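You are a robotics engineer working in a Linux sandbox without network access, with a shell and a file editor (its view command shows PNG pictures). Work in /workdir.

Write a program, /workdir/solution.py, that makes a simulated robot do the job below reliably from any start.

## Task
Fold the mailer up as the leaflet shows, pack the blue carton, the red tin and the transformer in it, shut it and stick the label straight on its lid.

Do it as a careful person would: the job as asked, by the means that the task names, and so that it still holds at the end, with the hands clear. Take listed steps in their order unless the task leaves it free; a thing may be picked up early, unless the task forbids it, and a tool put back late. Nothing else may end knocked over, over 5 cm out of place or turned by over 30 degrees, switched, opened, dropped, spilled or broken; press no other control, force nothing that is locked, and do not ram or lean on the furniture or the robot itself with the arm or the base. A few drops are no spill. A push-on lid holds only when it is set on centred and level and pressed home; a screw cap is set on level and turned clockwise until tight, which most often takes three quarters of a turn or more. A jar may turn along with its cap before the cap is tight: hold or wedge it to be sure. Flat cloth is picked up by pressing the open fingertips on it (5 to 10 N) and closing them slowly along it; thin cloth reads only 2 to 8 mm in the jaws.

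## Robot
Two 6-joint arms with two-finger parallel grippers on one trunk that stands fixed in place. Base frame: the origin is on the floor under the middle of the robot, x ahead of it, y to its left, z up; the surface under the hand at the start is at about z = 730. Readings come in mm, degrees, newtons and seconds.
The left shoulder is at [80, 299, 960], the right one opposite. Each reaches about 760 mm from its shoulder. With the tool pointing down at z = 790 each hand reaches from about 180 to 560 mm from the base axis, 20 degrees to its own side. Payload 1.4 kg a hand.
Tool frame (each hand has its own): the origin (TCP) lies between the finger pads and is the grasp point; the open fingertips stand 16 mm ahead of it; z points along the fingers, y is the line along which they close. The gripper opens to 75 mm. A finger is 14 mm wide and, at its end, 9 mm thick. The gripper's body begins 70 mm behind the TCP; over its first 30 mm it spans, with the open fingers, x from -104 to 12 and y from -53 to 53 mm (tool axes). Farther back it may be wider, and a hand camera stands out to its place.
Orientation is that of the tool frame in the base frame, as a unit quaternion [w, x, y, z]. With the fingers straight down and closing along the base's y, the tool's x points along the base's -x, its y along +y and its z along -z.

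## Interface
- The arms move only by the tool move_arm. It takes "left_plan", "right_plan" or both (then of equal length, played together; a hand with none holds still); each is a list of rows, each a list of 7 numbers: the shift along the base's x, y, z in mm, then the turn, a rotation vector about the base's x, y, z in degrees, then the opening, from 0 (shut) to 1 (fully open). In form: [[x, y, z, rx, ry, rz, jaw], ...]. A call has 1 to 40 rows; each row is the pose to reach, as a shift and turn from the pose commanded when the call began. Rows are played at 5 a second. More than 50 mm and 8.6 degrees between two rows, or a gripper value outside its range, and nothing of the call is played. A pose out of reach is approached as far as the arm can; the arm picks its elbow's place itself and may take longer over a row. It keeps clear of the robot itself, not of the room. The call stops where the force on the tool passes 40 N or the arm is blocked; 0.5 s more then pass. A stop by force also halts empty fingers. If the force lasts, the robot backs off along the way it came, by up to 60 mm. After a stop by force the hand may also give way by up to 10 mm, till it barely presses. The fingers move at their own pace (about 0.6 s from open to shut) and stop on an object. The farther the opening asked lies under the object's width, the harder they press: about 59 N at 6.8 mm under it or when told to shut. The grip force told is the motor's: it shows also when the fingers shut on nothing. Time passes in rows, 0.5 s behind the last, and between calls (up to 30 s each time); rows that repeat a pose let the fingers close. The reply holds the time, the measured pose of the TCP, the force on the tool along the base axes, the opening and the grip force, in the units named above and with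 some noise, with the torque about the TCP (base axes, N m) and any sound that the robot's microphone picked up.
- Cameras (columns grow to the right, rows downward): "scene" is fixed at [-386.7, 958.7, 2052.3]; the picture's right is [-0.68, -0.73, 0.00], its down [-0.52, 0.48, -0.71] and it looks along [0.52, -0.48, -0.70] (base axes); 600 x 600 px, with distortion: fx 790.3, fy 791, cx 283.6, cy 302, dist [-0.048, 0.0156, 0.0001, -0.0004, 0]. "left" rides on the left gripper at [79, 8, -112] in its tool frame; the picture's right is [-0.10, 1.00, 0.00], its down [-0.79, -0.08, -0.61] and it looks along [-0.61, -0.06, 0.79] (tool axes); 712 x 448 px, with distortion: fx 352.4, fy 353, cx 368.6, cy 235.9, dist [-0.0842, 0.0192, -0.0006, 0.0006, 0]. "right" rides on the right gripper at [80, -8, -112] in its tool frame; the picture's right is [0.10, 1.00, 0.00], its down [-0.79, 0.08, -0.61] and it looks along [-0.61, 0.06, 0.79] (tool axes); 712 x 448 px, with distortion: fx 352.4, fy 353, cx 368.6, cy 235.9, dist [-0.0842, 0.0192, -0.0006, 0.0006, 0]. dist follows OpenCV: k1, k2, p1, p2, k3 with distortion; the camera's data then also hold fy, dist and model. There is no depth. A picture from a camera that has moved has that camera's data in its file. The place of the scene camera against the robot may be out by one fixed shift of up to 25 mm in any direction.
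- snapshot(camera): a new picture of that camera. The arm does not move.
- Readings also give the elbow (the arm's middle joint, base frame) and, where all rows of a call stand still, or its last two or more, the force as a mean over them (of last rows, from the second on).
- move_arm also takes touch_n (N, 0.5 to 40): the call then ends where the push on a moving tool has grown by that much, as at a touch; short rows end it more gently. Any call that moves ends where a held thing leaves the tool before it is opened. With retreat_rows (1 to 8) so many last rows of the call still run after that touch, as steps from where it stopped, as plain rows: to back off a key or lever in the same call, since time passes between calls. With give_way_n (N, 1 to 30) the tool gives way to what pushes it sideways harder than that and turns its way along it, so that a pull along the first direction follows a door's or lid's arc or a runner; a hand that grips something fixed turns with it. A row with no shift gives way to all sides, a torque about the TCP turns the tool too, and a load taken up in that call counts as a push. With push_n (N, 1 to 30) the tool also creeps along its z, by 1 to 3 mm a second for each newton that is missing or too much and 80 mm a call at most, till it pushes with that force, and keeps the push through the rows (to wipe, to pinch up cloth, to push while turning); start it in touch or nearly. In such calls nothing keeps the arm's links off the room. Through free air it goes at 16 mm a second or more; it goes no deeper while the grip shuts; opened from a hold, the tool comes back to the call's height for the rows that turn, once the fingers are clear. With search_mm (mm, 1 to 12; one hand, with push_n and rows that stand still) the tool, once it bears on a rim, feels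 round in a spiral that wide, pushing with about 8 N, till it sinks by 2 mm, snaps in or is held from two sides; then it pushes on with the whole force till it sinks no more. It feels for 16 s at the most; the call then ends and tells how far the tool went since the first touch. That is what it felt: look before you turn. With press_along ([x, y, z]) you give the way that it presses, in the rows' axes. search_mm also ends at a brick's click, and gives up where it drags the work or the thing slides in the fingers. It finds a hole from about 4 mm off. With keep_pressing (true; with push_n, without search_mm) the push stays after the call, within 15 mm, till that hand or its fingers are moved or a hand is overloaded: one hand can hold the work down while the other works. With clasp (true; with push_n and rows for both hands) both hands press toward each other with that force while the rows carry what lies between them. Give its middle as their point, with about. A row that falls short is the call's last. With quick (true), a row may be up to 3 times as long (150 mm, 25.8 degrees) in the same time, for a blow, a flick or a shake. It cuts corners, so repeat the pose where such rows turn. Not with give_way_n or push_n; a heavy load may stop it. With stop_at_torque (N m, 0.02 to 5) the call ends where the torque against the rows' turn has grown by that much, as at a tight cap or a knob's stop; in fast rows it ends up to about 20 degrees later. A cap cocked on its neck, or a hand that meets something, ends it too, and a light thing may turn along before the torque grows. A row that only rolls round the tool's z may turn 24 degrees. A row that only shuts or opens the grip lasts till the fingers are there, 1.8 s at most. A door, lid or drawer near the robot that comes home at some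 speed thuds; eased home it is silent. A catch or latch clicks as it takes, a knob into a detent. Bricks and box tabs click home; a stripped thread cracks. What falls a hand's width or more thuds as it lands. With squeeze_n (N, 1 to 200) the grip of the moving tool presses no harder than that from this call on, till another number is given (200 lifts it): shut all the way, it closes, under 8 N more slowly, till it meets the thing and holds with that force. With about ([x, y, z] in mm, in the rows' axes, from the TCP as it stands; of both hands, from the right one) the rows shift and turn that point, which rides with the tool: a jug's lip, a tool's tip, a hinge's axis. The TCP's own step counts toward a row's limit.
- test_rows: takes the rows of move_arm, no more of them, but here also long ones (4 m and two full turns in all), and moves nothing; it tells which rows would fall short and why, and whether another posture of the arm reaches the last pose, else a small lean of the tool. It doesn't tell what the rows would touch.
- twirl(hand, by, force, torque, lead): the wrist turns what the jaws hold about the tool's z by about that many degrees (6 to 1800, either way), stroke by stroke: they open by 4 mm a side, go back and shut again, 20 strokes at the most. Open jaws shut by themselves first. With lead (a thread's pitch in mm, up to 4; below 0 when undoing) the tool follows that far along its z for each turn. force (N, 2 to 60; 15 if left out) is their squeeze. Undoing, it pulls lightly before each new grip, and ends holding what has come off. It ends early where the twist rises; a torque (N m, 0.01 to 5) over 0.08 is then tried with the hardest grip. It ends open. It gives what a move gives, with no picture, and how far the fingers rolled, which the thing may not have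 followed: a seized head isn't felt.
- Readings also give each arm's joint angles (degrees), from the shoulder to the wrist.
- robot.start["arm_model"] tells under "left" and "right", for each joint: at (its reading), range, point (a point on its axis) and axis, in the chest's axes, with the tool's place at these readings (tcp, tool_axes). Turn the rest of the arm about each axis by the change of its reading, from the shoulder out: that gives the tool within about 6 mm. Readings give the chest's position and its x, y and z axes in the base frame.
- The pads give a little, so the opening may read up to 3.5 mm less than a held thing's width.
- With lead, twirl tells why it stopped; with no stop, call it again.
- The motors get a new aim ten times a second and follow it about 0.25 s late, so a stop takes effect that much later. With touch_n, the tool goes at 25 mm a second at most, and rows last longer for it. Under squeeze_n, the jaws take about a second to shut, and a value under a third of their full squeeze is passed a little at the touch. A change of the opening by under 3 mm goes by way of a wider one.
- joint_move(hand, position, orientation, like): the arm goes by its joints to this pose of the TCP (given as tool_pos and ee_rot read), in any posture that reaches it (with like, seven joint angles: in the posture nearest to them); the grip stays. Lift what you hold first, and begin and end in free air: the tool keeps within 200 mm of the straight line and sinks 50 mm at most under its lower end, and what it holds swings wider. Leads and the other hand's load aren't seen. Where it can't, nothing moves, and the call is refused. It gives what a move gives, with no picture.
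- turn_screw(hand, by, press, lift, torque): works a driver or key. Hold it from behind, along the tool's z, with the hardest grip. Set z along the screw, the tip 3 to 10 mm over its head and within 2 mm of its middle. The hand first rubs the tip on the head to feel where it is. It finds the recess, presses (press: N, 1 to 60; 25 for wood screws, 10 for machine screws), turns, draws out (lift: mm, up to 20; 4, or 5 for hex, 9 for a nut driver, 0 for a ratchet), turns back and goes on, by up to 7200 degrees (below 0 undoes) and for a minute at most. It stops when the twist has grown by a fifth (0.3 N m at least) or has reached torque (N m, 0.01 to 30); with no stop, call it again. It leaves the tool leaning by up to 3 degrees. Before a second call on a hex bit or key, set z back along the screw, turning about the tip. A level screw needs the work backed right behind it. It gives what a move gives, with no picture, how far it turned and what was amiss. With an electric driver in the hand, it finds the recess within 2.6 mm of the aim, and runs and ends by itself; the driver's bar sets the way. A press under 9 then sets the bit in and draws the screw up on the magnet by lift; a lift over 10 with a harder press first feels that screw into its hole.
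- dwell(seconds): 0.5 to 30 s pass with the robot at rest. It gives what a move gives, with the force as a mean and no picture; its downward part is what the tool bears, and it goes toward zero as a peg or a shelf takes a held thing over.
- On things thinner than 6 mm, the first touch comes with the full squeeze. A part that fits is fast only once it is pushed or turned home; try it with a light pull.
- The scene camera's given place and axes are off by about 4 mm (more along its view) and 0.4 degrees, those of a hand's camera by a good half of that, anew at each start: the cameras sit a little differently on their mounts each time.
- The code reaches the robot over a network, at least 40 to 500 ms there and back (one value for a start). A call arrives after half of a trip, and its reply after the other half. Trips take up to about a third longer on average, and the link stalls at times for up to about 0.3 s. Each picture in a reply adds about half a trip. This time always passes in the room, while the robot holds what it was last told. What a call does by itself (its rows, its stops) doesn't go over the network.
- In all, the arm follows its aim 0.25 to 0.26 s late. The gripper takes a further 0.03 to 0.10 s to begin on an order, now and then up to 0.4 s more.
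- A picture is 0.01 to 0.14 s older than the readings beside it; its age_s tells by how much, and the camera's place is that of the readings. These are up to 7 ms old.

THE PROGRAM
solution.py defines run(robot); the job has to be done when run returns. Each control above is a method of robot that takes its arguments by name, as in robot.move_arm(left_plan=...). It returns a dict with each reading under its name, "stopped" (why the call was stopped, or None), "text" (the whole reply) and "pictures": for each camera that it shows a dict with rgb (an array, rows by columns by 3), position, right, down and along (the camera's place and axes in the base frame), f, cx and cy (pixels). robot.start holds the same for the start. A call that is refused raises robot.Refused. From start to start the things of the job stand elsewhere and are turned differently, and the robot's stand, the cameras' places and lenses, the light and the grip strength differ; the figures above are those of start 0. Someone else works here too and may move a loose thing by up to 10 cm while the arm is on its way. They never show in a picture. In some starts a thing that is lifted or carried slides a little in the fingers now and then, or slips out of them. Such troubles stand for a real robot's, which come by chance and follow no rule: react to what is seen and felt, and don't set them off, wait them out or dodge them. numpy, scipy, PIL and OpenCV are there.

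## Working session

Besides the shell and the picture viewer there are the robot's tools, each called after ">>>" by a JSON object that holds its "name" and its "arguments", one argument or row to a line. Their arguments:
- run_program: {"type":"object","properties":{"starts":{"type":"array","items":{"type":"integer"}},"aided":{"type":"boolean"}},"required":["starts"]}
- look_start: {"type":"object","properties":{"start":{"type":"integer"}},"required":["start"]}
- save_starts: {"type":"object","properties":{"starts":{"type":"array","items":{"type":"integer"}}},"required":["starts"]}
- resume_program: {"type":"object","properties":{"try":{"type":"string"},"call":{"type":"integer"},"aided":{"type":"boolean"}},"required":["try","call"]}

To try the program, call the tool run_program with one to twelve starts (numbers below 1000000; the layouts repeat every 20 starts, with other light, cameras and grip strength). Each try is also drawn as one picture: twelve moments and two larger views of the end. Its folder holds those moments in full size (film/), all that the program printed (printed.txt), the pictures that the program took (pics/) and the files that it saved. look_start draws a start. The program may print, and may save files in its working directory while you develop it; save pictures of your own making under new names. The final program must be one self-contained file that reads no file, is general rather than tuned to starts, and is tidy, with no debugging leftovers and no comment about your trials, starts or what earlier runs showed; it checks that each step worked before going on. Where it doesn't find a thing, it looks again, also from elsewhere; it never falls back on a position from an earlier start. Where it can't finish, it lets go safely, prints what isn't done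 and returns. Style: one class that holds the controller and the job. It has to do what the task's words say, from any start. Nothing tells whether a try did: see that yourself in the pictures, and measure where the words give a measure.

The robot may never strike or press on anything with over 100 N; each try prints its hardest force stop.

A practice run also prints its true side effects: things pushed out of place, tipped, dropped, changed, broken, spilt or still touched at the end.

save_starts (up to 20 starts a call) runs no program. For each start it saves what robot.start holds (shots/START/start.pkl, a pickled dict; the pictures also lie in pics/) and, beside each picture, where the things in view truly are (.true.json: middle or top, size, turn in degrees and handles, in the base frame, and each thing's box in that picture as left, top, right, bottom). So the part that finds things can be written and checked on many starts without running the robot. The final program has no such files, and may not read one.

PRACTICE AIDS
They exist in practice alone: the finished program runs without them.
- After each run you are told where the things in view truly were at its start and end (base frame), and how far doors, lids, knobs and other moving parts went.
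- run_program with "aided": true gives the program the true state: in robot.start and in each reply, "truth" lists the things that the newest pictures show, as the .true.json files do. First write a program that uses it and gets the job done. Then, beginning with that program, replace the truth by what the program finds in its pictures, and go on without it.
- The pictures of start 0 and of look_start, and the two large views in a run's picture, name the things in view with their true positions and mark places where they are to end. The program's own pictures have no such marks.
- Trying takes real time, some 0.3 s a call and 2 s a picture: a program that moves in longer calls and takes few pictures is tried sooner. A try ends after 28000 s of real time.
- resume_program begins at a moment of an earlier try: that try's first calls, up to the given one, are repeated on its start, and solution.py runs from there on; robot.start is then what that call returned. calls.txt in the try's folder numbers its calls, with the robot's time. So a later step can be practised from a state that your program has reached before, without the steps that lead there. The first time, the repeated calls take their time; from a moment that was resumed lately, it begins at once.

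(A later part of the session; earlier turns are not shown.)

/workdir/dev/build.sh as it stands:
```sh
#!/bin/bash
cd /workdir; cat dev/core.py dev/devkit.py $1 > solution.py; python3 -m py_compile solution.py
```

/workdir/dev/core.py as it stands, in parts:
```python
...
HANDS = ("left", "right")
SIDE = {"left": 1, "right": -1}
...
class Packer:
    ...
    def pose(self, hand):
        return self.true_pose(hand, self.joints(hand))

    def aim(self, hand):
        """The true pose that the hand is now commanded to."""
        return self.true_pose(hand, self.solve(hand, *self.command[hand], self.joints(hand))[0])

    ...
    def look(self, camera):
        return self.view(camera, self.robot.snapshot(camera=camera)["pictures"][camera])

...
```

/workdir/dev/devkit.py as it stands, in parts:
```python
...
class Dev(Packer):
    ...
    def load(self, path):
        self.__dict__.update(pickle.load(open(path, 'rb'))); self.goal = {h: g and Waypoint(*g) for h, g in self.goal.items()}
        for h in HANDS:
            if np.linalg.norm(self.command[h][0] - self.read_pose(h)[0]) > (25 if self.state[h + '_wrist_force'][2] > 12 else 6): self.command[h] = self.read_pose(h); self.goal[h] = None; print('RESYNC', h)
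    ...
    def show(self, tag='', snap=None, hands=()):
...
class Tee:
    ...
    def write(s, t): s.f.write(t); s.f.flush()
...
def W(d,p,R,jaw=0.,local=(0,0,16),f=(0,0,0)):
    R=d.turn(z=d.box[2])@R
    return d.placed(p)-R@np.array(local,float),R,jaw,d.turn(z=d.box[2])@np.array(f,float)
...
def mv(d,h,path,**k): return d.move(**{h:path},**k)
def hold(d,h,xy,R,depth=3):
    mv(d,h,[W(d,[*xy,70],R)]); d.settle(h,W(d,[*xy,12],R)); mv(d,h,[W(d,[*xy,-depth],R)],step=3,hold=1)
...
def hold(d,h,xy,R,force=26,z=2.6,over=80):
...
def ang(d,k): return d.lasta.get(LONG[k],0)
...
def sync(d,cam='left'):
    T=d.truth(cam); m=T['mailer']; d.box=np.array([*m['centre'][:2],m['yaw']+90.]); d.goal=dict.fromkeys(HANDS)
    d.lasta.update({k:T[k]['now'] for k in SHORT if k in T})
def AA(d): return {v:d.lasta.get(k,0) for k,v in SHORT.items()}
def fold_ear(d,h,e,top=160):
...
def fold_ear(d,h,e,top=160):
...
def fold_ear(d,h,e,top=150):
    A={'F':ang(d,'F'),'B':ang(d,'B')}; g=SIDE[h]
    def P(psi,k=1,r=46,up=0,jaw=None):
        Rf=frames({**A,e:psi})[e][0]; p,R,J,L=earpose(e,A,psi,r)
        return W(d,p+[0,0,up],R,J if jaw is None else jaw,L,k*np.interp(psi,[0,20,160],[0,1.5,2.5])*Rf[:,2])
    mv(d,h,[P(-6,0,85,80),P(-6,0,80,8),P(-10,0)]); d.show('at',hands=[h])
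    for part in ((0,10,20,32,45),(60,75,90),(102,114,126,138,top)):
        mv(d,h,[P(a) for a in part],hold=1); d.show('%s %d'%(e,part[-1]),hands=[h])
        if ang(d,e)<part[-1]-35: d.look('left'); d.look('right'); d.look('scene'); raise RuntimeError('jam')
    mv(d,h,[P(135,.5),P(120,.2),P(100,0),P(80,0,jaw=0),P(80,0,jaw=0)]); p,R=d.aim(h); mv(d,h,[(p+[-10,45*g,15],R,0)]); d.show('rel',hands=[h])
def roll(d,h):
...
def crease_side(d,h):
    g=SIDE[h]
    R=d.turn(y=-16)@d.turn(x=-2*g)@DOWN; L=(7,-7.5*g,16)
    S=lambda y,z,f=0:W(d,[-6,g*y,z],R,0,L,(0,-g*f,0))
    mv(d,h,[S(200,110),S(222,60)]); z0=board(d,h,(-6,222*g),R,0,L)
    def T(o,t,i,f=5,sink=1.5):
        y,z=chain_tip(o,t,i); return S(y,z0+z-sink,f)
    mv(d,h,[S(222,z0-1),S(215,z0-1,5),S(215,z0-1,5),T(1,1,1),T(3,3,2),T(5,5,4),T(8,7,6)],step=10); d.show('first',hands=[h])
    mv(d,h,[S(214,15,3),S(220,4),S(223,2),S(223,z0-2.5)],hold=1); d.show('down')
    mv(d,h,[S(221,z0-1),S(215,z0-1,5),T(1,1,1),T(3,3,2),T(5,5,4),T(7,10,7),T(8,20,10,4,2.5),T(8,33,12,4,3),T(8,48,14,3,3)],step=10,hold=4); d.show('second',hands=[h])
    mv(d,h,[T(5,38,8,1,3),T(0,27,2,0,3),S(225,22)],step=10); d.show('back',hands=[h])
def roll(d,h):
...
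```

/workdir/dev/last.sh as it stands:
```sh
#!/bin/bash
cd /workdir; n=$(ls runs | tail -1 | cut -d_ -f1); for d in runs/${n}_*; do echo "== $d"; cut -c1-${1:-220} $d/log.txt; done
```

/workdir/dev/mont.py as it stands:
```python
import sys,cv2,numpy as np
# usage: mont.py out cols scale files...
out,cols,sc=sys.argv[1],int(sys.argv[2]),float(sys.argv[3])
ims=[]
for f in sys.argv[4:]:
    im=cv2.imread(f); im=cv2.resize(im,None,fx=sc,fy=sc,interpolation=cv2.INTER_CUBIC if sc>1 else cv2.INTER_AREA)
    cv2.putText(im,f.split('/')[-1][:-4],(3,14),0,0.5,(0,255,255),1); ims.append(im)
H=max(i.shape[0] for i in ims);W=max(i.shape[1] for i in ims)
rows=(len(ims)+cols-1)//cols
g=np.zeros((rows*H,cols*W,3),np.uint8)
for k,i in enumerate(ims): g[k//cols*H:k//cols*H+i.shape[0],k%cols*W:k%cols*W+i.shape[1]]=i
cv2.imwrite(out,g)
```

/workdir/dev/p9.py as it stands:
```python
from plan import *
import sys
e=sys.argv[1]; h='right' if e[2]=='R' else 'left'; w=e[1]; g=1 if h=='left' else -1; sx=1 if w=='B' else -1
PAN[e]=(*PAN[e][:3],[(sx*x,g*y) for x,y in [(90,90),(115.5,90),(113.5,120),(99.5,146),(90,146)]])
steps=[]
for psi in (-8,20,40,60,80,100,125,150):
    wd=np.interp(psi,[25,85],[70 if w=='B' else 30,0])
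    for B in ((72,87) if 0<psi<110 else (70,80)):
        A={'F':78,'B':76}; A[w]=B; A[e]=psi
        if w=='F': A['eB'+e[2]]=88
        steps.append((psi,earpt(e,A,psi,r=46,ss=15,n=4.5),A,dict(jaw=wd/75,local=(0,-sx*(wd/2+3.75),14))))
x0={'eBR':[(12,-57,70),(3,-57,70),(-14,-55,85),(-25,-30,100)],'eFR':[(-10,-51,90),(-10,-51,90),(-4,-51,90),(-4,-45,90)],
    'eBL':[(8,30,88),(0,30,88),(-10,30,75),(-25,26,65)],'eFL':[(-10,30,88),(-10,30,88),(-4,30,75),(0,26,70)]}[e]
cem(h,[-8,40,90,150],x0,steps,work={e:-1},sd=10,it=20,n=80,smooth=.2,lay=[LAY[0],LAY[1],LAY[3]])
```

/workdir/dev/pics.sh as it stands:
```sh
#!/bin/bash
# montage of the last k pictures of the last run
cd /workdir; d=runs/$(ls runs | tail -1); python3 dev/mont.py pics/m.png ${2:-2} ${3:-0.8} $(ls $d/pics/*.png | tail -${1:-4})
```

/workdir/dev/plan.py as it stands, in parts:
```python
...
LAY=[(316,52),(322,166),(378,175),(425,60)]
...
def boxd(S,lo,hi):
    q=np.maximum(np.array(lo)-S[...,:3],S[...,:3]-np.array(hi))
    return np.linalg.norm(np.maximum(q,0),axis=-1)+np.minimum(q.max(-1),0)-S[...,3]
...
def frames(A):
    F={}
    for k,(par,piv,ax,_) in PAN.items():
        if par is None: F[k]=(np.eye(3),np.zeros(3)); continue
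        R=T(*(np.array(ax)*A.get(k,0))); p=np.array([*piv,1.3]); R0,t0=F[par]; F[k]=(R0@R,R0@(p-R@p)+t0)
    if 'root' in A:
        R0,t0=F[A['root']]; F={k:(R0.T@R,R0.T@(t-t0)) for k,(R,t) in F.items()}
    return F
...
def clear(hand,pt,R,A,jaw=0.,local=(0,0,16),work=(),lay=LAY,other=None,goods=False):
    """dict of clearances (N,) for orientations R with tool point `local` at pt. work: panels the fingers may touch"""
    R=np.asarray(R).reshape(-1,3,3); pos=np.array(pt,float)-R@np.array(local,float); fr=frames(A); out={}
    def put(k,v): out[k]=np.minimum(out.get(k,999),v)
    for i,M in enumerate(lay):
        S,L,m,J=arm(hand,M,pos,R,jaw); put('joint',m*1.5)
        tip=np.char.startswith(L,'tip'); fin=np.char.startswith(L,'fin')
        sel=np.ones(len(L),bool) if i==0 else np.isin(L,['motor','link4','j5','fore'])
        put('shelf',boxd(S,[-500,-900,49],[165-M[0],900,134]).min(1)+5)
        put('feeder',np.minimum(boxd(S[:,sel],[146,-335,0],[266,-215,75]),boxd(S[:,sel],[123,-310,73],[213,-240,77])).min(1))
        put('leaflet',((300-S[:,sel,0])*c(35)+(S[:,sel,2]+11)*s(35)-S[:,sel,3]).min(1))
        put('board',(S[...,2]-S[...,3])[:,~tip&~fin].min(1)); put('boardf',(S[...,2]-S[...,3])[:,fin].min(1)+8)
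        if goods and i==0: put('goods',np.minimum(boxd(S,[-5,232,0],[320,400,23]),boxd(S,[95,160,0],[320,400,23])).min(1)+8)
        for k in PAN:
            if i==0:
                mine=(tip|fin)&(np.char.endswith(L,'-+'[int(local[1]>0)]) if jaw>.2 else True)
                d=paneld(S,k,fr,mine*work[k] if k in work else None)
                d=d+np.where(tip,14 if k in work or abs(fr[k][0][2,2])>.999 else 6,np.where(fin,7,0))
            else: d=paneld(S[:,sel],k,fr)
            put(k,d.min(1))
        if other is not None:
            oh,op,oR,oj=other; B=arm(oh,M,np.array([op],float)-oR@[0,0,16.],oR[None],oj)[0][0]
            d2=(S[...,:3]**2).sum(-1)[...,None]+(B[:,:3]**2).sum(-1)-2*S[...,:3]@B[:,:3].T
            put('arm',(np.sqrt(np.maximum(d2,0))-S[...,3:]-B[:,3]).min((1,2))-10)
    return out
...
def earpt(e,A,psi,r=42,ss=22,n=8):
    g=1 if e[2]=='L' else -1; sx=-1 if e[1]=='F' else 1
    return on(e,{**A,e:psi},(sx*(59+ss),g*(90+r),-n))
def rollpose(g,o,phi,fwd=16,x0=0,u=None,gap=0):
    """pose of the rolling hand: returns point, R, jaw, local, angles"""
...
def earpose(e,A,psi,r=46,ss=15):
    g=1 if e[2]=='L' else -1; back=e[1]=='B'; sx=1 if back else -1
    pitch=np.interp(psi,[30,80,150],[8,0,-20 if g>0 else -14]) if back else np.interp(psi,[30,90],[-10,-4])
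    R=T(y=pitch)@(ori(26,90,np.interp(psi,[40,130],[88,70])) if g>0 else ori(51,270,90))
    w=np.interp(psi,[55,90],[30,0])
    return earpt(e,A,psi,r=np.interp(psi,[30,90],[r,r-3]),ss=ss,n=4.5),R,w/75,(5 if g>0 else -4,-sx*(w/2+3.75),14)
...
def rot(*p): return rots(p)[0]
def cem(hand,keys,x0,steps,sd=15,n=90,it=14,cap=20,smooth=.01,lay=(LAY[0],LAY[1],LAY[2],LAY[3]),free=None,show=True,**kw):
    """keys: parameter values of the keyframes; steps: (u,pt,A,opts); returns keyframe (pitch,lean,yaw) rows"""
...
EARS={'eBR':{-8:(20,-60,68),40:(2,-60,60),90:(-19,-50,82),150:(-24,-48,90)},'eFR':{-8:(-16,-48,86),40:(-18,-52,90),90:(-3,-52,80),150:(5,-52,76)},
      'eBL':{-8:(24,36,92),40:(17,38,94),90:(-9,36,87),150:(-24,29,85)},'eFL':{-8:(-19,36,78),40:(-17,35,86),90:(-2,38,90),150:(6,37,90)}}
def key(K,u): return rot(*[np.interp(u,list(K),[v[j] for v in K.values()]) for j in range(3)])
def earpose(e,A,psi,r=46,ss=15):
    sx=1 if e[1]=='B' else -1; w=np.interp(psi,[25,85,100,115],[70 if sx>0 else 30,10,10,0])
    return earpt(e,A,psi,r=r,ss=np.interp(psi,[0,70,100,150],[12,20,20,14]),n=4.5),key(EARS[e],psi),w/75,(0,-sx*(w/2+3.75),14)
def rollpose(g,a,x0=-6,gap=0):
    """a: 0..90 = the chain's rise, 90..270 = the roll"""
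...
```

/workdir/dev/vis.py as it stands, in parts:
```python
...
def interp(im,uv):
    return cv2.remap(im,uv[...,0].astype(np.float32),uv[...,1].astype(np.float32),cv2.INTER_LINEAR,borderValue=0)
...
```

>>> {"name": "resume_program", "arguments": {
  "try": "046_start9",
  "call": 91,
  "aided": true
}}

```text
start 9: the program ran to its end; ended at 207 s after 17 calls; force stops 1, the hardest at 45 N; side effects: spares box is still touched; spares box right side is still touched; spares box right inner is still touched; picture: runs/048_start9/film.png
truly, at the start (base frame, mm): mailer middle [324.0, 65.0, 742.0], turned -90.0 degrees; blue carton middle [545.0, 303.0, 752.0], turned 91.0 degrees; mailer inside top [328.0, 65.0, 744.0], turned -90.0 degrees; red tin middle [370.0, 329.0, 751.0], turned -144.0 degrees; transformer middle [545.0, 369.0, 752.0], turned 177.0 degrees; label middle [492.0, -210.0, 816.0], turned -90.0 degrees; mailer right front ear middle [237.0, -51.0, 742.0], turned to -0.0 degrees (shut 90.0, open 0.0); mailer right outer wall middle [324.0, -58.0, 742.0], turned to 0.0 degrees (shut 90.0, open 0.0); mailer right wall top middle [324.0, -90.0, 742.0], turned to -0.0 degrees (shut 90.0, open 0.0); mailer right inner wall middle [324.0, -122.0, 742.0], turned to -0.0 degrees (shut 90.0, open 0.0); mailer left inner wall middle [324.0, 252.0, 742.0], turned to -0.0 degrees (shut 90.0, open 0.0); mailer front wall middle [236.0, 65.0, 742.0], turned to 0.0 degrees (shut 90.0, open 0.0); mailer left wall top middle [324.0, 220.0, 742.0], turned to -0.0 degrees (shut 90.0, open 0.0); mailer right back ear middle [411.0, -51.0, 742.0], turned to 0.0 degrees (shut 90.0, open 0.0); mailer left outer wall middle [324.0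, 187.0, 742.0], turned to 0.0 degrees (shut 90.0, open 0.0); packing board middle [394.0, 65.0, 735.0], turned -90.0 degrees
truly, at the end (base frame, mm): mailer middle [333.0, 59.0, 742.0], turned -87.0 degrees; blue carton middle [545.0, 303.0, 752.0], turned 91.0 degrees; mailer inside top [337.0, 59.0, 744.0], turned -87.0 degrees; red tin middle [370.0, 329.0, 751.0], turned -144.0 degrees; transformer middle [545.0, 369.0, 752.0], turned 177.0 degrees; label middle [492.0, -210.0, 816.0], turned -90.0 degrees; mailer right wall top middle [338.0, -29.0, 804.0], turned to 18.8 degrees (shut 90.0, open 0.0); mailer right inner wall middle [336.0, -3.0, 793.0], turned to 96.1 degrees (shut 90.0, open 0.0); mailer right outer wall middle [338.0, -32.0, 772.0], turned to 93.8 degrees (shut 90.0, open 0.0); mailer right front ear middle [293.0, -29.0, 777.0], turned to 100.7 degrees (shut 90.0, open 0.0); mailer front wall middle [264.0, 55.0, 770.0], turned to 70.2 degrees (shut 90.0, open 0.0); mailer right back ear middle [383.0, -24.0, 778.0], turned to 99.2 degrees (shut 90.0, open 0.0); mailer left front ear middle [258.0, 171.0, 769.0], turned to -0.1 degrees (shut 90.0, open 0.0); mailer left outer wall middle [326.0, 181.0, 743.0], turned to 0.1 degrees (shut 90.0, open 0.0); packing board middle [394.0, 65.0, 735.0], turned -90.0 degrees; mailer back wall middle [403.0, 62.0, 769.0], turned to 67.2 degrees (shut 90.0, open 0.0)
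truly, parts that move: mailer right front ear turns from 90 (shut) to 0 (open) degrees: -0 at the start, -0 to 104.6 on the way, 100.7 at the end; mailer right outer wall turns from 90 (shut) to 0 (open) degrees: 0 at the start, 0 to 94.4 on the way, 93.8 at the end; mailer right wall top turns from 90 (shut) to 0 (open) degrees: -0 at the start, -0 to 45.8 on the way, 18.8 at the end; mailer right inner wall turns from 90 (shut) to 0 (open) degrees: -0 at the start, -0 to 96.1 on the way, 96.1 at the end; mailer left inner wall turns from 90 (shut) to 0 (open) degrees: -0 at the start, -0 to -0 on the way, -0 at the end; mailer front wall turns from 90 (shut) to 0 (open) degrees: 0 at the start, 0 to 71.8 on the way, 70.2 at the end; mailer left wall top turns from 90 (shut) to 0 (open) degrees: -0 at the start, -0 to 1 on the way, 0.9 at the end; mailer right back ear turns from 90 (shut) to 0 (open) degrees: 0 at the start, 0 to 106.1 on the way, 99.2 at the end
```

```bash
cd /workdir; dev/last.sh
```

```text
== runs/048_start9
RESYNC left
RESYNC right
first #97 F=71.7 eFR=73.4 oR=7.3 tR=6.9 iR=6.3 r err[ 0.2 -1.7 -1. ] F[ 0.9 -4.  -0.6]
down #98 oR=-0 tR=0.8 iR=1
second #99 oR=8.6 tR=45.6 iR=15.2 r err[ 0.6  1.1 -1.4] F[-1.3 -2.6  1.1]
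back #100 oR=0.7 tR=21 iR=2.8 r err[ 2.6  0.9 -2.4] F[-0.4  1.3  0.3]
under #101 oR=-0 tR=19.9 r err[1.8 7.  0.6] F[  0.3 -12.2  10.9]
(18, 40) #102 M(333,59,742) y3 t0 oR=13 tR=40 iR=10.3 r err[-1.2  1.8 -0.2] F[ 0.6 -1.1 -2. ]
(60, 40) #103 M(333,58,742) y3 t0 eFR=77.8 oR=61.4 tR=34.2 iR=7.8 r err[ 0.6 -1.6 -1.3] F[ 0.7 -1.1 -2. ]
(90, 55) #104 eFR=91.6 eBR=92.7 oR=88.2 tR=44.7 iR=13 r err[ 3.1 -2.3 -3.6] F[-0.8 -1.3  4. ]
(90, 90) #105 eFR=105 eBR=106 oR=94.2 tR=45.8 iR=38.2 r err[ 3.4 -1.9 -3.9] F[-0.7 -0.3  5.5]
   ! 206.6 stops so far: 1, the hardest at 45 N | stopped in row 3 (right hand): the force on the tool passed its limit at 45 N (the readings are from after the stop); the commanded pose is now the measured one
ABORT #108 M(333,59,742) y3 t0 F=70.4 eFR=103 eBR=101 tR=20.9 iR=90.9 l err[0. 0. 0.] F[-0.4  2.7  2.1] r err[ -2.   -0.5 -20.6] F[-2.5 -6.7 16.4]
 in run
    try: main(robot)
  File "solution.py", line 724, in main
    crease_side(d,'right'); roll(d,'right'); d.look('left'); d.look('right')
  File "solution.py", line 717, in roll
    mv(d,h,[P(*q) for q in part],step=12); d.show('%s'%(part[-1],),hands=[h])
  File "solution.py", line 521, in mv
    def mv(d,h,path,**k): return d.move(**{h:path},**k)
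  File "solution.py", line 172, in move
    if not self.play(rows[:40], **options):
  File "solution.py", line 600, in play2
    ok=_play(self,rows,**o)
  File "solution.py", line 478, in play
    if not ok and getattr(self,'strict',True) and 'touch_n' not in o: self.show('ABORT', hands=HANDS); raise RuntimeError('stop')
RuntimeError: stop

real 59 s
```

```bash
cd /workdir; ls runs/048_start9/pics; dev/pics.sh 2 2 1.0; ls runs/048_start9/film
```

```text
141_scene.json
141_scene.png
142_right.json
142_right.png
00_174s.png
01_174s.png
02_185s.png
03_185s.png
04_185s.png
05_195s.png
06_195s.png
07_205s.png
08_205s.png
09_205s.png
10_207s.png
11_207s.png
```

View /workdir/pics/m.png

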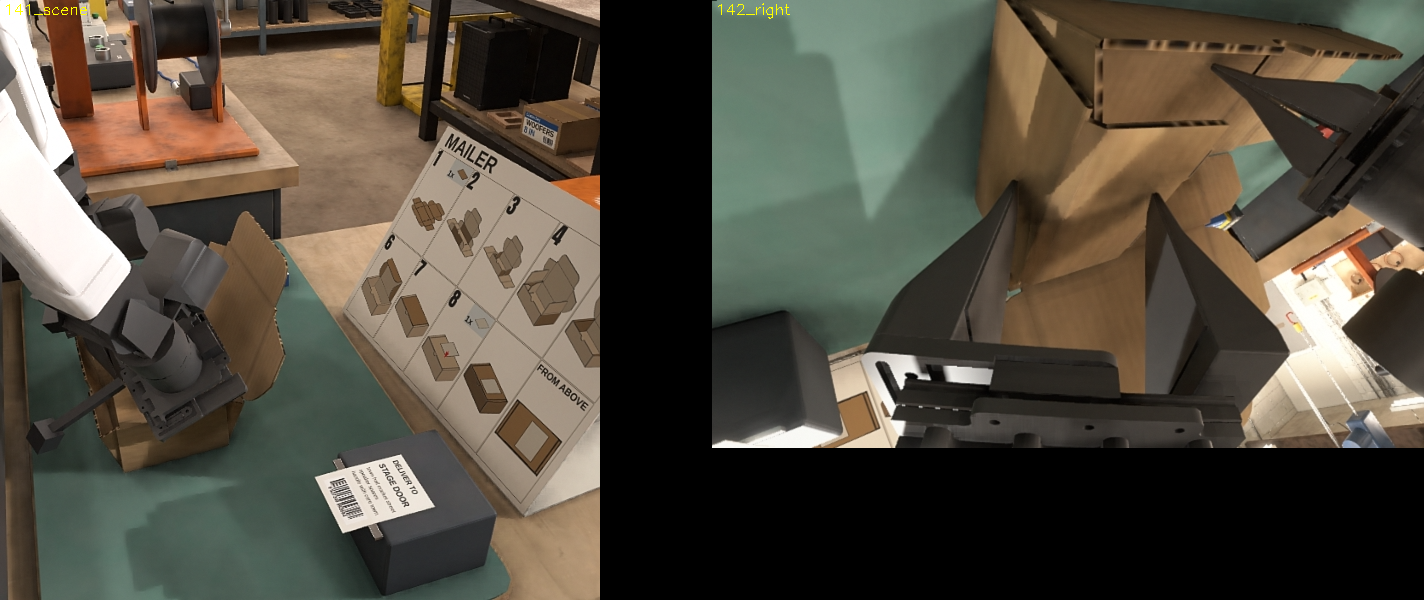

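```bash
cd /workdir; cat > dev/p10.py <<'E'
from plan import *
import sys
h=sys.argv[1]; g=1 if h=='left' else -1; oh='right' if g>0 else 'left'; k='R' if g>0 else 'L'; m='L' if g>0 else 'R'
def oth(p,R,J,L): return (oh,p-R@np.array(L)+R@[0,0,16.],R,J)
A0={'F':78,'B':80}
if g>0: A0.update({'eF'+m:88,'eB'+m:88})
O=[oth(*earpose(e,{'F':75,'B':70},p)) for e in ('eB'+k,'eF'+k) for p in (155,)]
if g>0: O+=[oth(*rollpose(-g,88,phi)[:4]) for phi in (120,180)]
for xy,x0 in (((-34,50),(-5,10,0)),((-25,55),(-10,10,20)),((-34,15),(-10,10,70)),((-34,30),(-10,10,45)),((-34,50),(-10,30,-70)),((-34,60),(-10,15,-40))):
    if g<0: x0=(x0[0],-x0[1],-x0[2])
    print(xy,end=' ')
    cem(h,[0],[x0],[(0,(xy[0],g*xy[1],3),A0,dict(other=o)) for o in O],work={'floor':1},sd=12,it=8,n=40,lay=LAY[:2]+LAY[3:])
E
cd dev; export OMP_NUM_THREADS=1 OPENBLAS_NUM_THREADS=1; time ( python3 p10.py left > /tmp/a & python3 p10.py right >/tmp/b; wait); cat /tmp/a /tmp/b
```

```text
(-34, 50) cost 131 {0: (-8, 20, -45)}
  0: arm 2 eFL 10
(-25, 55) cost 208 {0: (-13, 1, 41)}
  0: eFL 5 arm 6
(-34, 15) cost 176 {0: (-9, 12, 45)}
  0: arm 5 eFL 9
(-34, 30) cost 83 {0: (-10, 8, 45)}
  0: arm 6 eFL 11
(-34, 50) cost 54 {0: (-2, 26, -83)}
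  0: arm 9 eFL 12
(-34, 60) cost 147 {0: (-6, 21, -64)}
  0: eFL 6 arm 6
(-34, 50) cost 11 {0: (-10, -25, 43)}
  0: floor 12 F 17
(-25, 55) cost 8 {0: (-13, 0, -47)}
  0: floor 13 F 17
(-34, 15) cost 17 {0: (-8, -9, -48)}
  0: lid 13 floor 14
(-34, 30) cost 9 {0: (-10, -6, -48)}
  0: floor 14 arm 15
(-34, 50) cost 7 {0: (-2, -21, 86)}
  0: floor 13 arm 18
(-34, 60) cost 9 {0: (-10, -19, 42)}
  0: floor 13 arm 17
real	0m7.223s
user	0m8.769s
sys	0m1.783s
```

```bash
cd /workdir; sed -i "s/^if g>0: A0.update/A0.update/; s/^if g>0: O+=\[oth(\*rollpose(-g,88,phi)\[:4\]) for phi in (120,180)\]/O+=[oth(*rollpose(-g,86,phi)[:4]) for phi in (120,135)]/; s/for xy,x0 in .*/for xy,x0 in (((-34,50),(-5,25,-80)),((-34,58),(-5,20,-70)),((-34,30),(-10,10,45)),((-34,15),(-10,15,70))):/" dev/p10.py
cd dev; export OMP_NUM_THREADS=1 OPENBLAS_NUM_THREADS=1; time ( python3 p10.py left > /tmp/a & python3 p10.py right >/tmp/b; wait); cat /tmp/a /tmp/b
```

```text
(-34, 50) cost 15 {0: (-1, 21, -86)}
  0: floor 13 arm 17
(-34, 58) cost 16 {0: (-2, 15, -85)}
  0: arm 13 floor 13
(-34, 30) cost 12 {0: (-9, -1, 49)}
  0: floor 14 arm 16
(-34, 15) cost 23 {0: (-10, 6, 49)}
  0: arm 12 floor 14
(-34, 50) cost 15 {0: (-2, -20, 86)}
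  0: floor 13 arm 15
(-34, 58) cost 17 {0: (0, -16, 82)}
  0: floor 13 arm 15
(-34, 30) cost 27 {0: (-9, -4, -45)}
  0: arm 12 floor 14
(-34, 15) cost 44 {0: (-8, -7, -47)}
  0: arm 10 lid 13
real	0m4.595s
user	0m7.432s
sys	0m1.547s
```

```bash
cd /workdir; cat >> dev/devkit.py <<'E'
def hold_floor(d,h):
    g=SIDE[h]; hold(d,h,(-41,47*g),rot(-2,21*g,-86*g),over=130); d.show('held',hands=[h])
def unhold(d,h):
    g=SIDE[h]; p,R=d.pose(h); mv(d,h,[(p,R,0),(p+[4,0,20],R,0),(p+[4,25*g,90],R,0),(p+[4,110*g,130],R,0)])
def roll(d,h):
    g=SIDE[h]; k='L' if g>0 else 'R'; other=HANDS[g>0]
    def P(o,phi,s=1,gap=2,jaw=None,out=0):
        p,R,J,L,A=rollpose(g,o,phi,gap=gap); n=frames(A)['i'+k][0][:,2]
        f=n*np.interp(o+phi,[30,60,130,240,265],[0,2,2.5,3,0]); f[1]*=np.interp(o+phi,[100,130],[1,0])
        return W(d,p+[0,g*out,0],R,J if jaw is None else jaw,L,f)
    mv(d,h,[P(-4,40,out=40),P(-4,40,out=10)]); d.show('under',hands=[h])
    for part in (((0,40),(8,40),(18,40),(32,40),(46,40),(60,40)),((75,40),(84,44),(85,55)),((85,72),(85,90)),((85,105),(85,115)),((85,125),(85,135)),((86,150),(88,162),(89,172))):
        mv(d,h,[P(*q) for q in part],step=12); d.show('%s'%(part[-1],),hands=[h])
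        if ang(d,'o'+k)<min(part[-1][0],90)-35: raise RuntimeError('lost')
        if part[-1][1]==135: unhold(d,other)
    mv(d,h,[P(90,180,jaw=.15,gap=0),P(90,180,jaw=0,gap=0)],hold=4); d.show('squeezed w%.1f'%d.state[h+'_width'],hands=[h])
    p,R,J,f=P(90,180,jaw=.3,gap=0); mv(d,h,[(p,R,J),(p,R,J),(p-90*R[:,2],R,J)]); d.show('off')
E
cat > dev/e19.py <<'E'
def main(robot):
    d = Dev(robot,'/workdir/runs/041_start9/s77.pkl'); sync(d); print(d.box,AA(d))
    hold_floor(d,'left')
    for e in ('eBR','eFR'): fold_ear(d,'right',e,155)
    unhold(d,'left'); p,R=d.aim('right'); mv(d,'right',[(p+[0,-20,110],R,0)]); hold_floor(d,'right')
    for e in ('eBL','eFL'): fold_ear(d,'left',e,155)
    crease_side(d,'left'); roll(d,'left'); d.look('left'); d.look('right')
E
dev/build.sh dev/e19.py
```

```text
(no output)
```

>>> {"name": "resume_program", "arguments": {
  "try": "041_start9",
  "call": 77,
  "aided": true
}}

```text
start 9: the program ran to its end; ended at 193 s after 18 calls; force stops 1, the hardest at 40 N; side effects: spares box is still touched; spares tin is still touched; picture: runs/049_start9/film.png
truly, at the start (base frame, mm): mailer middle [324.0, 65.0, 742.0], turned -90.0 degrees; blue carton middle [545.0, 303.0, 752.0], turned 91.0 degrees; mailer inside top [328.0, 65.0, 744.0], turned -90.0 degrees; red tin middle [370.0, 329.0, 751.0], turned -144.0 degrees; transformer middle [545.0, 369.0, 752.0], turned 177.0 degrees; label middle [492.0, -210.0, 816.0], turned -90.0 degrees; mailer right front ear middle [237.0, -51.0, 742.0], turned to -0.0 degrees (shut 90.0, open 0.0); mailer right outer wall middle [324.0, -58.0, 742.0], turned to 0.0 degrees (shut 90.0, open 0.0); mailer right wall top middle [324.0, -90.0, 742.0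], turned to -0.0 degrees (shut 90.0, open 0.0); mailer right inner wall middle [324.0, -122.0, 742.0], turned to -0.0 degrees (shut 90.0, open 0.0); mailer left inner wall middle [324.0, 252.0, 742.0], turned to -0.0 degrees (shut 90.0, open 0.0); mailer front wall middle [236.0, 65.0, 742.0], turned to 0.0 degrees (shut 90.0, open 0.0); mailer left wall top middle [324.0, 220.0, 742.0], turned to -0.0 degrees (shut 90.0, open 0.0); mailer right back ear middle [411.0, -51.0, 742.0], turned to 0.0 degrees (shut 90.0, open 0.0); mailer left outer wall middle [324.0, 187.0, 742.0], turned to 0.0 degrees (shut 90.0, open 0.0); packing board middle [394.0, 65.0, 735.0], turned -90.0 degrees
truly, at the end (base frame, mm): mailer middle [333.0, 57.0, 742.0], turned -87.0 degrees; blue carton middle [545.0, 303.0, 752.0], turned 91.0 degrees; mailer inside top [337.0, 58.0, 744.0], turned -87.0 degrees; red tin middle [369.0, 328.0, 751.0], turned -141.0 degrees; transformer middle [545.0, 369.0, 752.0], turned 177.0 degrees; label middle [492.0, -210.0, 816.0], turned -90.0 degrees; mailer right front ear middle [296.0, -36.0, 777.0], turned to 87.0 degrees (shut 90.0, open 0.0); mailer front wall middle [266.0, 54.0, 770.0], turned to 72.4 degrees (shut 90.0, open 0.0); mailer left back ear middle [398.0, 177.0, 767.0], turned to -1.2 degrees (shut 90.0, open 0.0); mailer left wall top middle [325.0, 212.0, 743.0], turned to 1.0 degrees (shut 90.0, open 0.0); mailer left inner wall middle [323.0, 244.0, 744.0], turned to 0.0 degrees (shut 90.0, open 0.0); mailer left outer wall middle [327.0, 180.0, 743.0], turned to 0.6 degrees (shut 90.0, open 0.0); mailer right outer wall middle [340.0, -65.0, 743.0], turned to 0.2 degrees (shut 90.0, open 0.0); mailer right back ear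 middle [385.0, -35.0, 778.0], turned to 78.7 degrees (shut 90.0, open 0.0); mailer left lid wing middle [435.0, 166.0, 849.0], turned to 0.6 degrees (shut 90.0, open 0.0); packing board middle [394.0, 65.0, 735.0], turned -90.0 degrees
truly, parts that move: mailer right front ear turns from 90 (shut) to 0 (open) degrees: -0 at the start, -1.2 to 169.8 on the way, 87 at the end; mailer right outer wall turns from 90 (shut) to 0 (open) degrees: 0 at the start, 0 to 0.2 on the way, 0.2 at the end; mailer right wall top turns from 90 (shut) to 0 (open) degrees: -0 at the start, -0 to -0 on the way, -0 at the end; mailer right inner wall turns from 90 (shut) to 0 (open) degrees: -0 at the start, -0 to -0 on the way, -0 at the end; mailer left inner wall turns from 90 (shut) to 0 (open) degrees: -0 at the start, -0 to -0 on the way, 0 at the end; mailer front wall turns from 90 (shut) to 0 (open) degrees: 0 at the start, 0 to 82.2 on the way, 72.4 at the end; mailer left wall top turns from 90 (shut) to 0 (open) degrees: -0 at the start, -0 to 1 on the way, 1 at the end; mailer right back ear turns from 90 (shut) to 0 (open) degrees: 0 at the start, 0 to 154.8 on the way, 78.7 at the end
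```

```bash
cd /workdir; dev/last.sh
```

```text
== runs/049_start9
[333.  58.   3.] {'F': 77.8, 'B': 72.9, 'lid': 1.5, 'flap': 0, 'wL': 0.6, 'wR': 0.7, 'eFL': -0.1, 'eFR': -1.2, 'eBL': -1.2, 'eBR': 0.8, 'oL': 0.6, 'tL': 1.0, 'iL': 0.0, 'oR': 0.4, 'tR': -0.0, 'iR': -0.0}
  hold [-40.9  49.6   1. ] [-2.8, 3.3, 27.5]
held #79 M(333,58,742) y3 t0  l err[-0.1 -2.5 -0.3] F[-2.8  3.3 27.5]
at #80 eBR=1.8 r err[ 0.8 -0.7 -2.8] F[-2.   0.1  1.2]
eBR 45 #81 eBR=56 r err[ 1.9 -0.7 -1. ] F[ 2.2 -0.5 -1.5]
eBR 90 #82 eBR=97.8 r err[ 3.8 -3.  -0.4] F[ 1.9  0.2 -2.3]
eBR 155 #83 M(333,57,742) y3 t0 B=65.6 eBR=155 r err[-2.7 -0.7 -2.7] F[-1.8 -2.3  0.6]
rel #85 eBR=78.8 r err[-0.3 -0.8  1. ] F[ 1.4  1.  -1.1]
at #86  r err[0.2 0.7 0.1] F[-1.   0.1  2.1]
eFR 45 #87 F=81.9 eFR=48.1 r err[-1.1  0.9  0.9] F[-2.3 -1.6  0.2]
eFR 90 #88 eFR=98.6 r err[ 0.8 -0.9 -1.3] F[-0.4 -1.6  2.6]
eFR 155 #89 F=74.6 eFR=170 r err[ 5.6 -0.2 -1.2] F[ 1.8 -0.4 -0.2]
rel #91 F=72.4 eFR=87 r err[-1.3  0.4  1. ] F[ 2.1  0.6 -1.4]
  hold [-42.3 -48.2   0.8] [-1.8, -2.0, 19.6]
held #94  r err[ 1.3  1.2 -0.1] F[-1.8 -2.  19.6]
   ! 192.5 stops so far: 1, the hardest at 40 N | stopped in row 33 (left hand): the force on the tool passed its limit at 40 N (the readings are from after the stop); the commanded pose is now the measured one
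ABORT #95  l err[ -7.  -23.8 -12.5] F[1.1 1.6 7.1] r err[ 1.1 -0.9 -2. ] F[-2.4 -0.4  6.4]
"solution.py", line 509, in run
    try: main(robot)
  File "solution.py", line 744, in main
    for e in ('eBL','eFL'): fold_ear(d,'left',e,155)
  File "solution.py", line 675, in fold_ear
    mv(d,h,[P(-6,0,85,80),P(-6,0,80,8),P(-10,0)]); d.show('at',hands=[h])
  File "solution.py", line 521, in mv
    def mv(d,h,path,**k): return d.move(**{h:path},**k)
  File "solution.py", line 172, in move
    if not self.play(rows[:40], **options):
  File "solution.py", line 600, in play2
    ok=_play(self,rows,**o)
  File "solution.py", line 478, in play
    if not ok and getattr(self,'strict',True) and 'touch_n' not in o: self.show('ABORT', hands=HANDS); raise RuntimeError('stop')
RuntimeError: stop

real 57 s
```

```bash
cd /workdir; python3 - <<'E'
import json,glob,numpy as np
for n in range(20):
    T={}
    for f in sorted(glob.glob(f'shots/{n}/pics/*.true.json')):
        j=json.load(open(f)); j=j if isinstance(j,list) else j.get('things',j)
        for t in j: T.setdefault(t['name'],t)
    m=T['mailer']['centre']; s='%2d M(%d,%d) '%(n,m[0],m[1])
    for k in ('blue carton','red tin','transformer'):
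        if k in T: t=T[k]; c=np.array(t['centre'])-[m[0],m[1],741]; s+='| %s (%d,%d,%d) y%d t%d '%(k[:3],*c,t['yaw'],t.get('tilt',0))
    print(s)
print(T['transformer'],T['label'])
E
```

```text
 0 M(377,174) | blu (231,262,11) y-58 t0 | red (117,262,10) y-180 t0 | tra (259,131,11) y-98 t0 
 1 M(322,124) | blu (201,303,11) y141 t0 | red (90,333,10) y-7 t0 | tra (99,263,11) y139 t0 
 2 M(324,65) | blu (212,323,11) y103 t0 | red (309,307,5) y26 t13 | tra (259,116,11) y-119 t0 
 3 M(422,54) | blu (236,290,11) y-112 t0 | red (267,192,10) y155 t0 | tra (50,302,11) y133 t0 
 4 M(374,165) | blu (205,214,11) y161 t0 | red (293,291,8) y16 t23 | tra (67,329,11) y135 t0 
 5 M(324,165) | blu (292,342,10) y129 t15 | red (206,237,10) y-77 t0 | tra (282,218,11) y-91 t0 
 6 M(316,61) | blu (196,324,11) y-6 t0 | red (274,268,10) y-90 t0 | tra (271,194,11) y-58 t0 
 7 M(325,71) | blu (47,313,11) y138 t0 | red (149,224,10) y-3 t0 | tra (298,303,7) y20 t17 
 8 M(324,65) | blu (88,289,11) y91 t0 | red (269,171,10) y111 t0 | tra (159,193,11) y-102 t0 
 9 M(324,65) | blu (221,238,11) y91 t0 | red (46,264,10) y-144 t0 | tra (221,304,11) y177 t0 
10 M(328,58) | blu (231,344,11) y21 t0 | red (88,279,10) y-86 t0 | tra (264,117,11) y8 t0 
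11 M(320,52) | blu (269,132,11) y92 t0 | red (288,321,9) y89 t26 | tra (147,196,11) y26 t0 
12 M(324,165) | blu (225,336,11) y135 t0 | red (36,285,10) y-166 t0 | tra (215,217,11) y8 t0 
13 M(374,115) | blu (296,301,8) y-171 t16 | red (140,232,10) y151 t0 | tra (75,345,11) y171 t0 
14 M(381,110) | blu (149,312,11) y21 t0 | red (258,216,10) y166 t0 | tra (56,283,11) y-165 t0 
15 M(328,75) | blu (31,298,11) y130 t0 | red (289,270,10) y80 t0 | tra (125,188,11) y-63 t0 
16 M(329,50) | blu (150,201,11) y97 t0 | red (264,335,10) y-98 t0 | tra (118,309,11) y-27 t0 
17 M(324,165) | blu (190,308,11) y150 t0 | red (276,261,10) y117 t0 | tra (46,260,11) y119 t0 
18 M(425,63) | blu (214,348,11) y12 t0 | red (194,193,10) y62 t0 | tra (271,137,11) y-66 t0 
19 M(372,172) | blu (240,181,11) y-47 t0 | red (119,201,10) y141 t0 | tra (21,280,11) y134 t0 
{'name': 'transformer', 'centre': [393.0, 452.0, 752.0], 'size': [44.0, 34.0, 22.0], 'yaw': 134.0, 'tilt': 0, 'foot_top_z': [741.0, 763.0], 'box': [456, 139, 507, 184]} {'name': 'label', 'centre': [539.0, -104.0, 816.0], 'size': [70.0, 90.0, 0.0], 'yaw': -90.0, 'tilt': 0, 'foot_top_z': [815.0, 817.0], 'box': [-7, 318, 81, 368]}
```

```bash
cd /workdir; python3 - <<'E'
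s=open('dev/plan.py').read()
s=s.replace("put('goods',np.minimum(boxd(S,[-5,232,0],[320,400,23]),boxd(S,[95,160,0],[320,400,23])).min(1)+8)","put('goods',np.minimum(boxd(S,[-5,232,0],[320,400,23]),boxd(S,[95,160,0],[320,400,23])).min(1)+2)")
open('dev/plan.py','w').write(s)
s=open('dev/p9.py').read()
s=s.replace("wd=np.interp(psi,[25,85],[70 if w=='B' else 30,0])","wd=np.interp(psi,[25,85,100,115],[(70 if g<0 else 50) if w=='B' else 30,10,10,0])").replace("ss=15","ss=np.interp(psi,[0,70,100,150],[14,20,20,14])").replace("work={e:-1}","work={e:-1},goods=True,other=('right',(-41,-47,3),rot(-2,-21,86),0)").replace("(72,87)","(70,84)")
open('dev/p9.py','w').write(s)
E
cd dev; export OMP_NUM_THREADS=1 OPENBLAS_NUM_THREADS=1; sed -i 's/it=20,n=80/it=12,n=50/' p9.py; time ( python3 p9.py eBL > /tmp/a & python3 p9.py eFL >/tmp/b; wait); cat /tmp/a /tmp/b
```

```text
cost 246 {-8: (9, 18, 84), 40: (15, 27, 86), 90: (-10, 32, 82), 150: (-32, 35, 68)}
  -8: eBL 2 goods 8 | 20: eBL 7 goods 14 | 40: eBL 10 goods 12 | 60: eBL 10 wL 16 | 80: eBL 12 wL 18 | 100: eBL 14 goods 16 | 125: eFL 16 eBL 17 | 150: wL 12 eFL 13
cost 93 {-8: (-19, 36, 74), 40: (-25, 35, 82), 90: (-14, 36, 86), 150: (1, 38, 87)}
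  -8: eFL 7 board 15 | 20: eFL 12 joint 18 | 40: eFL 14 joint 18 | 60: eFL 14 goods 20 | 80: eFL 14 eBL 15 | 100: eBL 8 eFL 14 | 125: eFL 14 eBL 22 | 150: eFL 13 F 19
real	0m10.030s
user	0m16.326s
sys	0m2.219s
```

```bash
cd /workdir; python3 - <<'E'
s=open('dev/plan.py').read()
s=s.replace("'eBL':{-8:(24,36,92),40:(17,38,94),90:(-9,36,87),150:(-24,29,85)},'eFL':{-8:(-19,36,78),40:(-17,35,86),90:(-2,38,90),150:(6,37,90)}}","'eBL':{-8:(12,21,84),40:(15,27,86),90:(-10,32,82),150:(-30,35,70)},'eFL':{-8:(-17,32,76),40:(-20,33,82),90:(-10,35,86),150:(1,36,87)}}")
s=s.replace("[70 if sx>0 else 30,10,10,0])\n    return earpt(e,A,psi,r=r,ss=np","[{'eBR':70,'eBL':50}.get(e,34),10,10,0])\n    return earpt(e,A,psi,r=r,ss=np")
open('dev/plan.py','w').write(s)
s=open('dev/devkit.py').read()
s=s.replace("mv(d,h,[P(-6,0,85,80),P(-6,0,80,8),P(-10,0)]); d.show('at',hands=[h])","p,R,J,f=P(-8,0); mv(d,h,[(p-60*R[:,2]+[0,0,50],R,J),(p-45*R[:,2],R,J),(p,R,J)]); d.show('at',hands=[h])")
s=s.replace("mv(d,h,[(p+[-10,45*g,15],R,0)]); d.show('rel'","mv(d,h,[(p+[-8,25*g,10],R,0),(p+[-10,45*g,60],R,0)]); d.show('rel'")
s=s.replace("mv(d,h,[P(-4,40,out=40),P(-4,40,out=10)]); d.show('under'","p,R,J,f=P(-4,40,out=26); mv(d,h,[(p-25*R[:,2],R,J),(p,R,J),P(-4,40,out=10)]); d.show('under'")
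s=s.replace("T(0,27,2,0,3),S(225,22)]","T(0,27,2,0,3),S(222,26)]")
open('dev/devkit.py','w').write(s)
E
grep -n "eBL':50" dev/plan.py | wc -l
cat > dev/e19.py <<'E'
def main(robot):
    d = Dev(robot,'/workdir/runs/049_start9/s94.pkl')
    for e in ('eBL','eFL'): fold_ear(d,'left',e,155)
    crease_side(d,'left'); roll(d,'left'); d.look('left'); d.look('right')
E
dev/build.sh dev/e19.py
```

```text
1
```

>>> {"name": "resume_program", "arguments": {
  "try": "049_start9",
  "call": 94,
  "aided": true
}}

```text
start 9: the program ran to its end; ended at 194 s after 5 calls; force stops 0; side effects: spares box is still touched; picture: runs/050_start9/film.png
truly, at the start (base frame, mm): mailer middle [324.0, 65.0, 742.0], turned -90.0 degrees; blue carton middle [545.0, 303.0, 752.0], turned 91.0 degrees; mailer inside top [328.0, 65.0, 744.0], turned -90.0 degrees; red tin middle [370.0, 329.0, 751.0], turned -144.0 degrees; transformer middle [545.0, 369.0, 752.0], turned 177.0 degrees; label middle [492.0, -210.0, 816.0], turned -90.0 degrees; mailer right front ear middle [237.0, -51.0, 742.0], turned to -0.0 degrees (shut 90.0, open 0.0); mailer right outer wall middle [324.0, -58.0, 742.0], turned to 0.0 degrees (shut 90.0, open 0.0); mailer right wall top middle [324.0, -90.0, 742.0], turned to -0.0 degrees (shut 90.0, open 0.0); mailer right inner wall middle [324.0, -122.0, 742.0], turned to -0.0 degrees (shut 90.0, open 0.0); mailer left inner wall middle [324.0, 252.0, 742.0], turned to -0.0 degrees (shut 90.0, open 0.0); mailer front wall middle [236.0, 65.0, 742.0], turned to 0.0 degrees (shut 90.0, open 0.0); mailer left wall top middle [324.0, 220.0, 742.0], turned to -0.0 degrees (shut 90.0, open 0.0); mailer right back ear middle [411.0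, -51.0, 742.0], turned to 0.0 degrees (shut 90.0, open 0.0); mailer left outer wall middle [324.0, 187.0, 742.0], turned to 0.0 degrees (shut 90.0, open 0.0); packing board middle [394.0, 65.0, 735.0], turned -90.0 degrees
truly, at the end (base frame, mm): mailer middle [334.0, 57.0, 742.0], turned -88.0 degrees; blue carton middle [545.0, 303.0, 752.0], turned 91.0 degrees; mailer inside top [338.0, 57.0, 744.0], turned -88.0 degrees; red tin middle [370.0, 329.0, 751.0], turned -144.0 degrees; transformer middle [545.0, 369.0, 752.0], turned 177.0 degrees; label middle [492.0, -210.0, 816.0], turned -90.0 degrees; mailer left outer wall middle [329.0, 179.0, 743.0], turned to 0.4 degrees (shut 90.0, open 0.0); mailer right front ear middle [296.0, -36.0, 777.0], turned to 87.1 degrees (shut 90.0, open 0.0); mailer left wall top middle [328.0, 211.0, 743.0], turned to 1.0 degrees (shut 90.0, open 0.0); mailer front wall middle [267.0, 54.0, 770.0], turned to 73.1 degrees (shut 90.0, open 0.0); mailer left inner wall middle [327.0, 243.0, 744.0], turned to 0.0 degrees (shut 90.0, open 0.0); mailer left front ear middle [263.0, 170.0, 769.0], turned to -0.1 degrees (shut 90.0, open 0.0); mailer left back ear middle [415.0, 176.0, 750.0], turned to -0.5 degrees (shut 90.0, open 0.0); mailer right outer wall middle [339.0, -66.0, 743.0], turned to 0.2 degrees (shut 90.0, open 0.0); packing board middle [394.0, 65.0, 735.0], turned -90.0 degrees; mailer right wall top middle [340.0, -98.0, 743.0], turned to -0.0 degrees (shut 90.0, open 0.0)
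truly, parts that move: mailer right front ear turns from 90 (shut) to 0 (open) degrees: -0 at the start, -1.2 to 168.6 on the way, 87.1 at the end; mailer right outer wall turns from 90 (shut) to 0 (open) degrees: 0 at the start, 0 to 0.2 on the way, 0.2 at the end; mailer right wall top turns from 90 (shut) to 0 (open) degrees: -0 at the start, -0 to -0 on the way, -0 at the end; mailer right inner wall turns from 90 (shut) to 0 (open) degrees: -0 at the start, -0 to -0 on the way, -0 at the end; mailer left inner wall turns from 90 (shut) to 0 (open) degrees: -0 at the start, -0 to -0 on the way, 0 at the end; mailer front wall turns from 90 (shut) to 0 (open) degrees: 0 at the start, 0 to 83.8 on the way, 73.1 at the end; mailer left wall top turns from 90 (shut) to 0 (open) degrees: -0 at the start, -0 to 1 on the way, 1 at the end; mailer right back ear turns from 90 (shut) to 0 (open) degrees: 0 at the start, 0 to 154.5 on the way, 78.7 at the end
```

```bash
cd /workdir; dev/last.sh
```

```text
== runs/050_start9
at #95 M(334,57,742) y2 t0 eBL=-0.2 l err[-19.7  -2.4   1.5] F[0.8 1.  2.1]
eBL 45 #96  l err[ 3.8  0.9 -1.4] F[ 2.   0.3 -1.2]
Traceback (most recent call last):
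  File "solution.py", line 509, in run
    try: main(robot)
  File "solution.py", line 741, in main
    for e in ('eBL','eFL'): fold_ear(d,'left',e,155)
  File "solution.py", line 678, in fold_ear
    if ang(d,e)<part[-1]-35: d.look('left'); d.look('right'); d.look('scene'); raise RuntimeError('jam')
RuntimeError: jam

real 13 s
```

```bash
cd /workdir; dev/pics.sh 3 3 0.8; tail -8 runs/050_start9/calls.txt
```

```text
92 179.0 s move_arm
93 180.5 s move_arm
94 184.7 s move_arm
95 191.2 s move_arm
96 193.0 s move_arm
97 193.2 s snapshot
98 193.4 s snapshot
99 193.6 s snapshot
```

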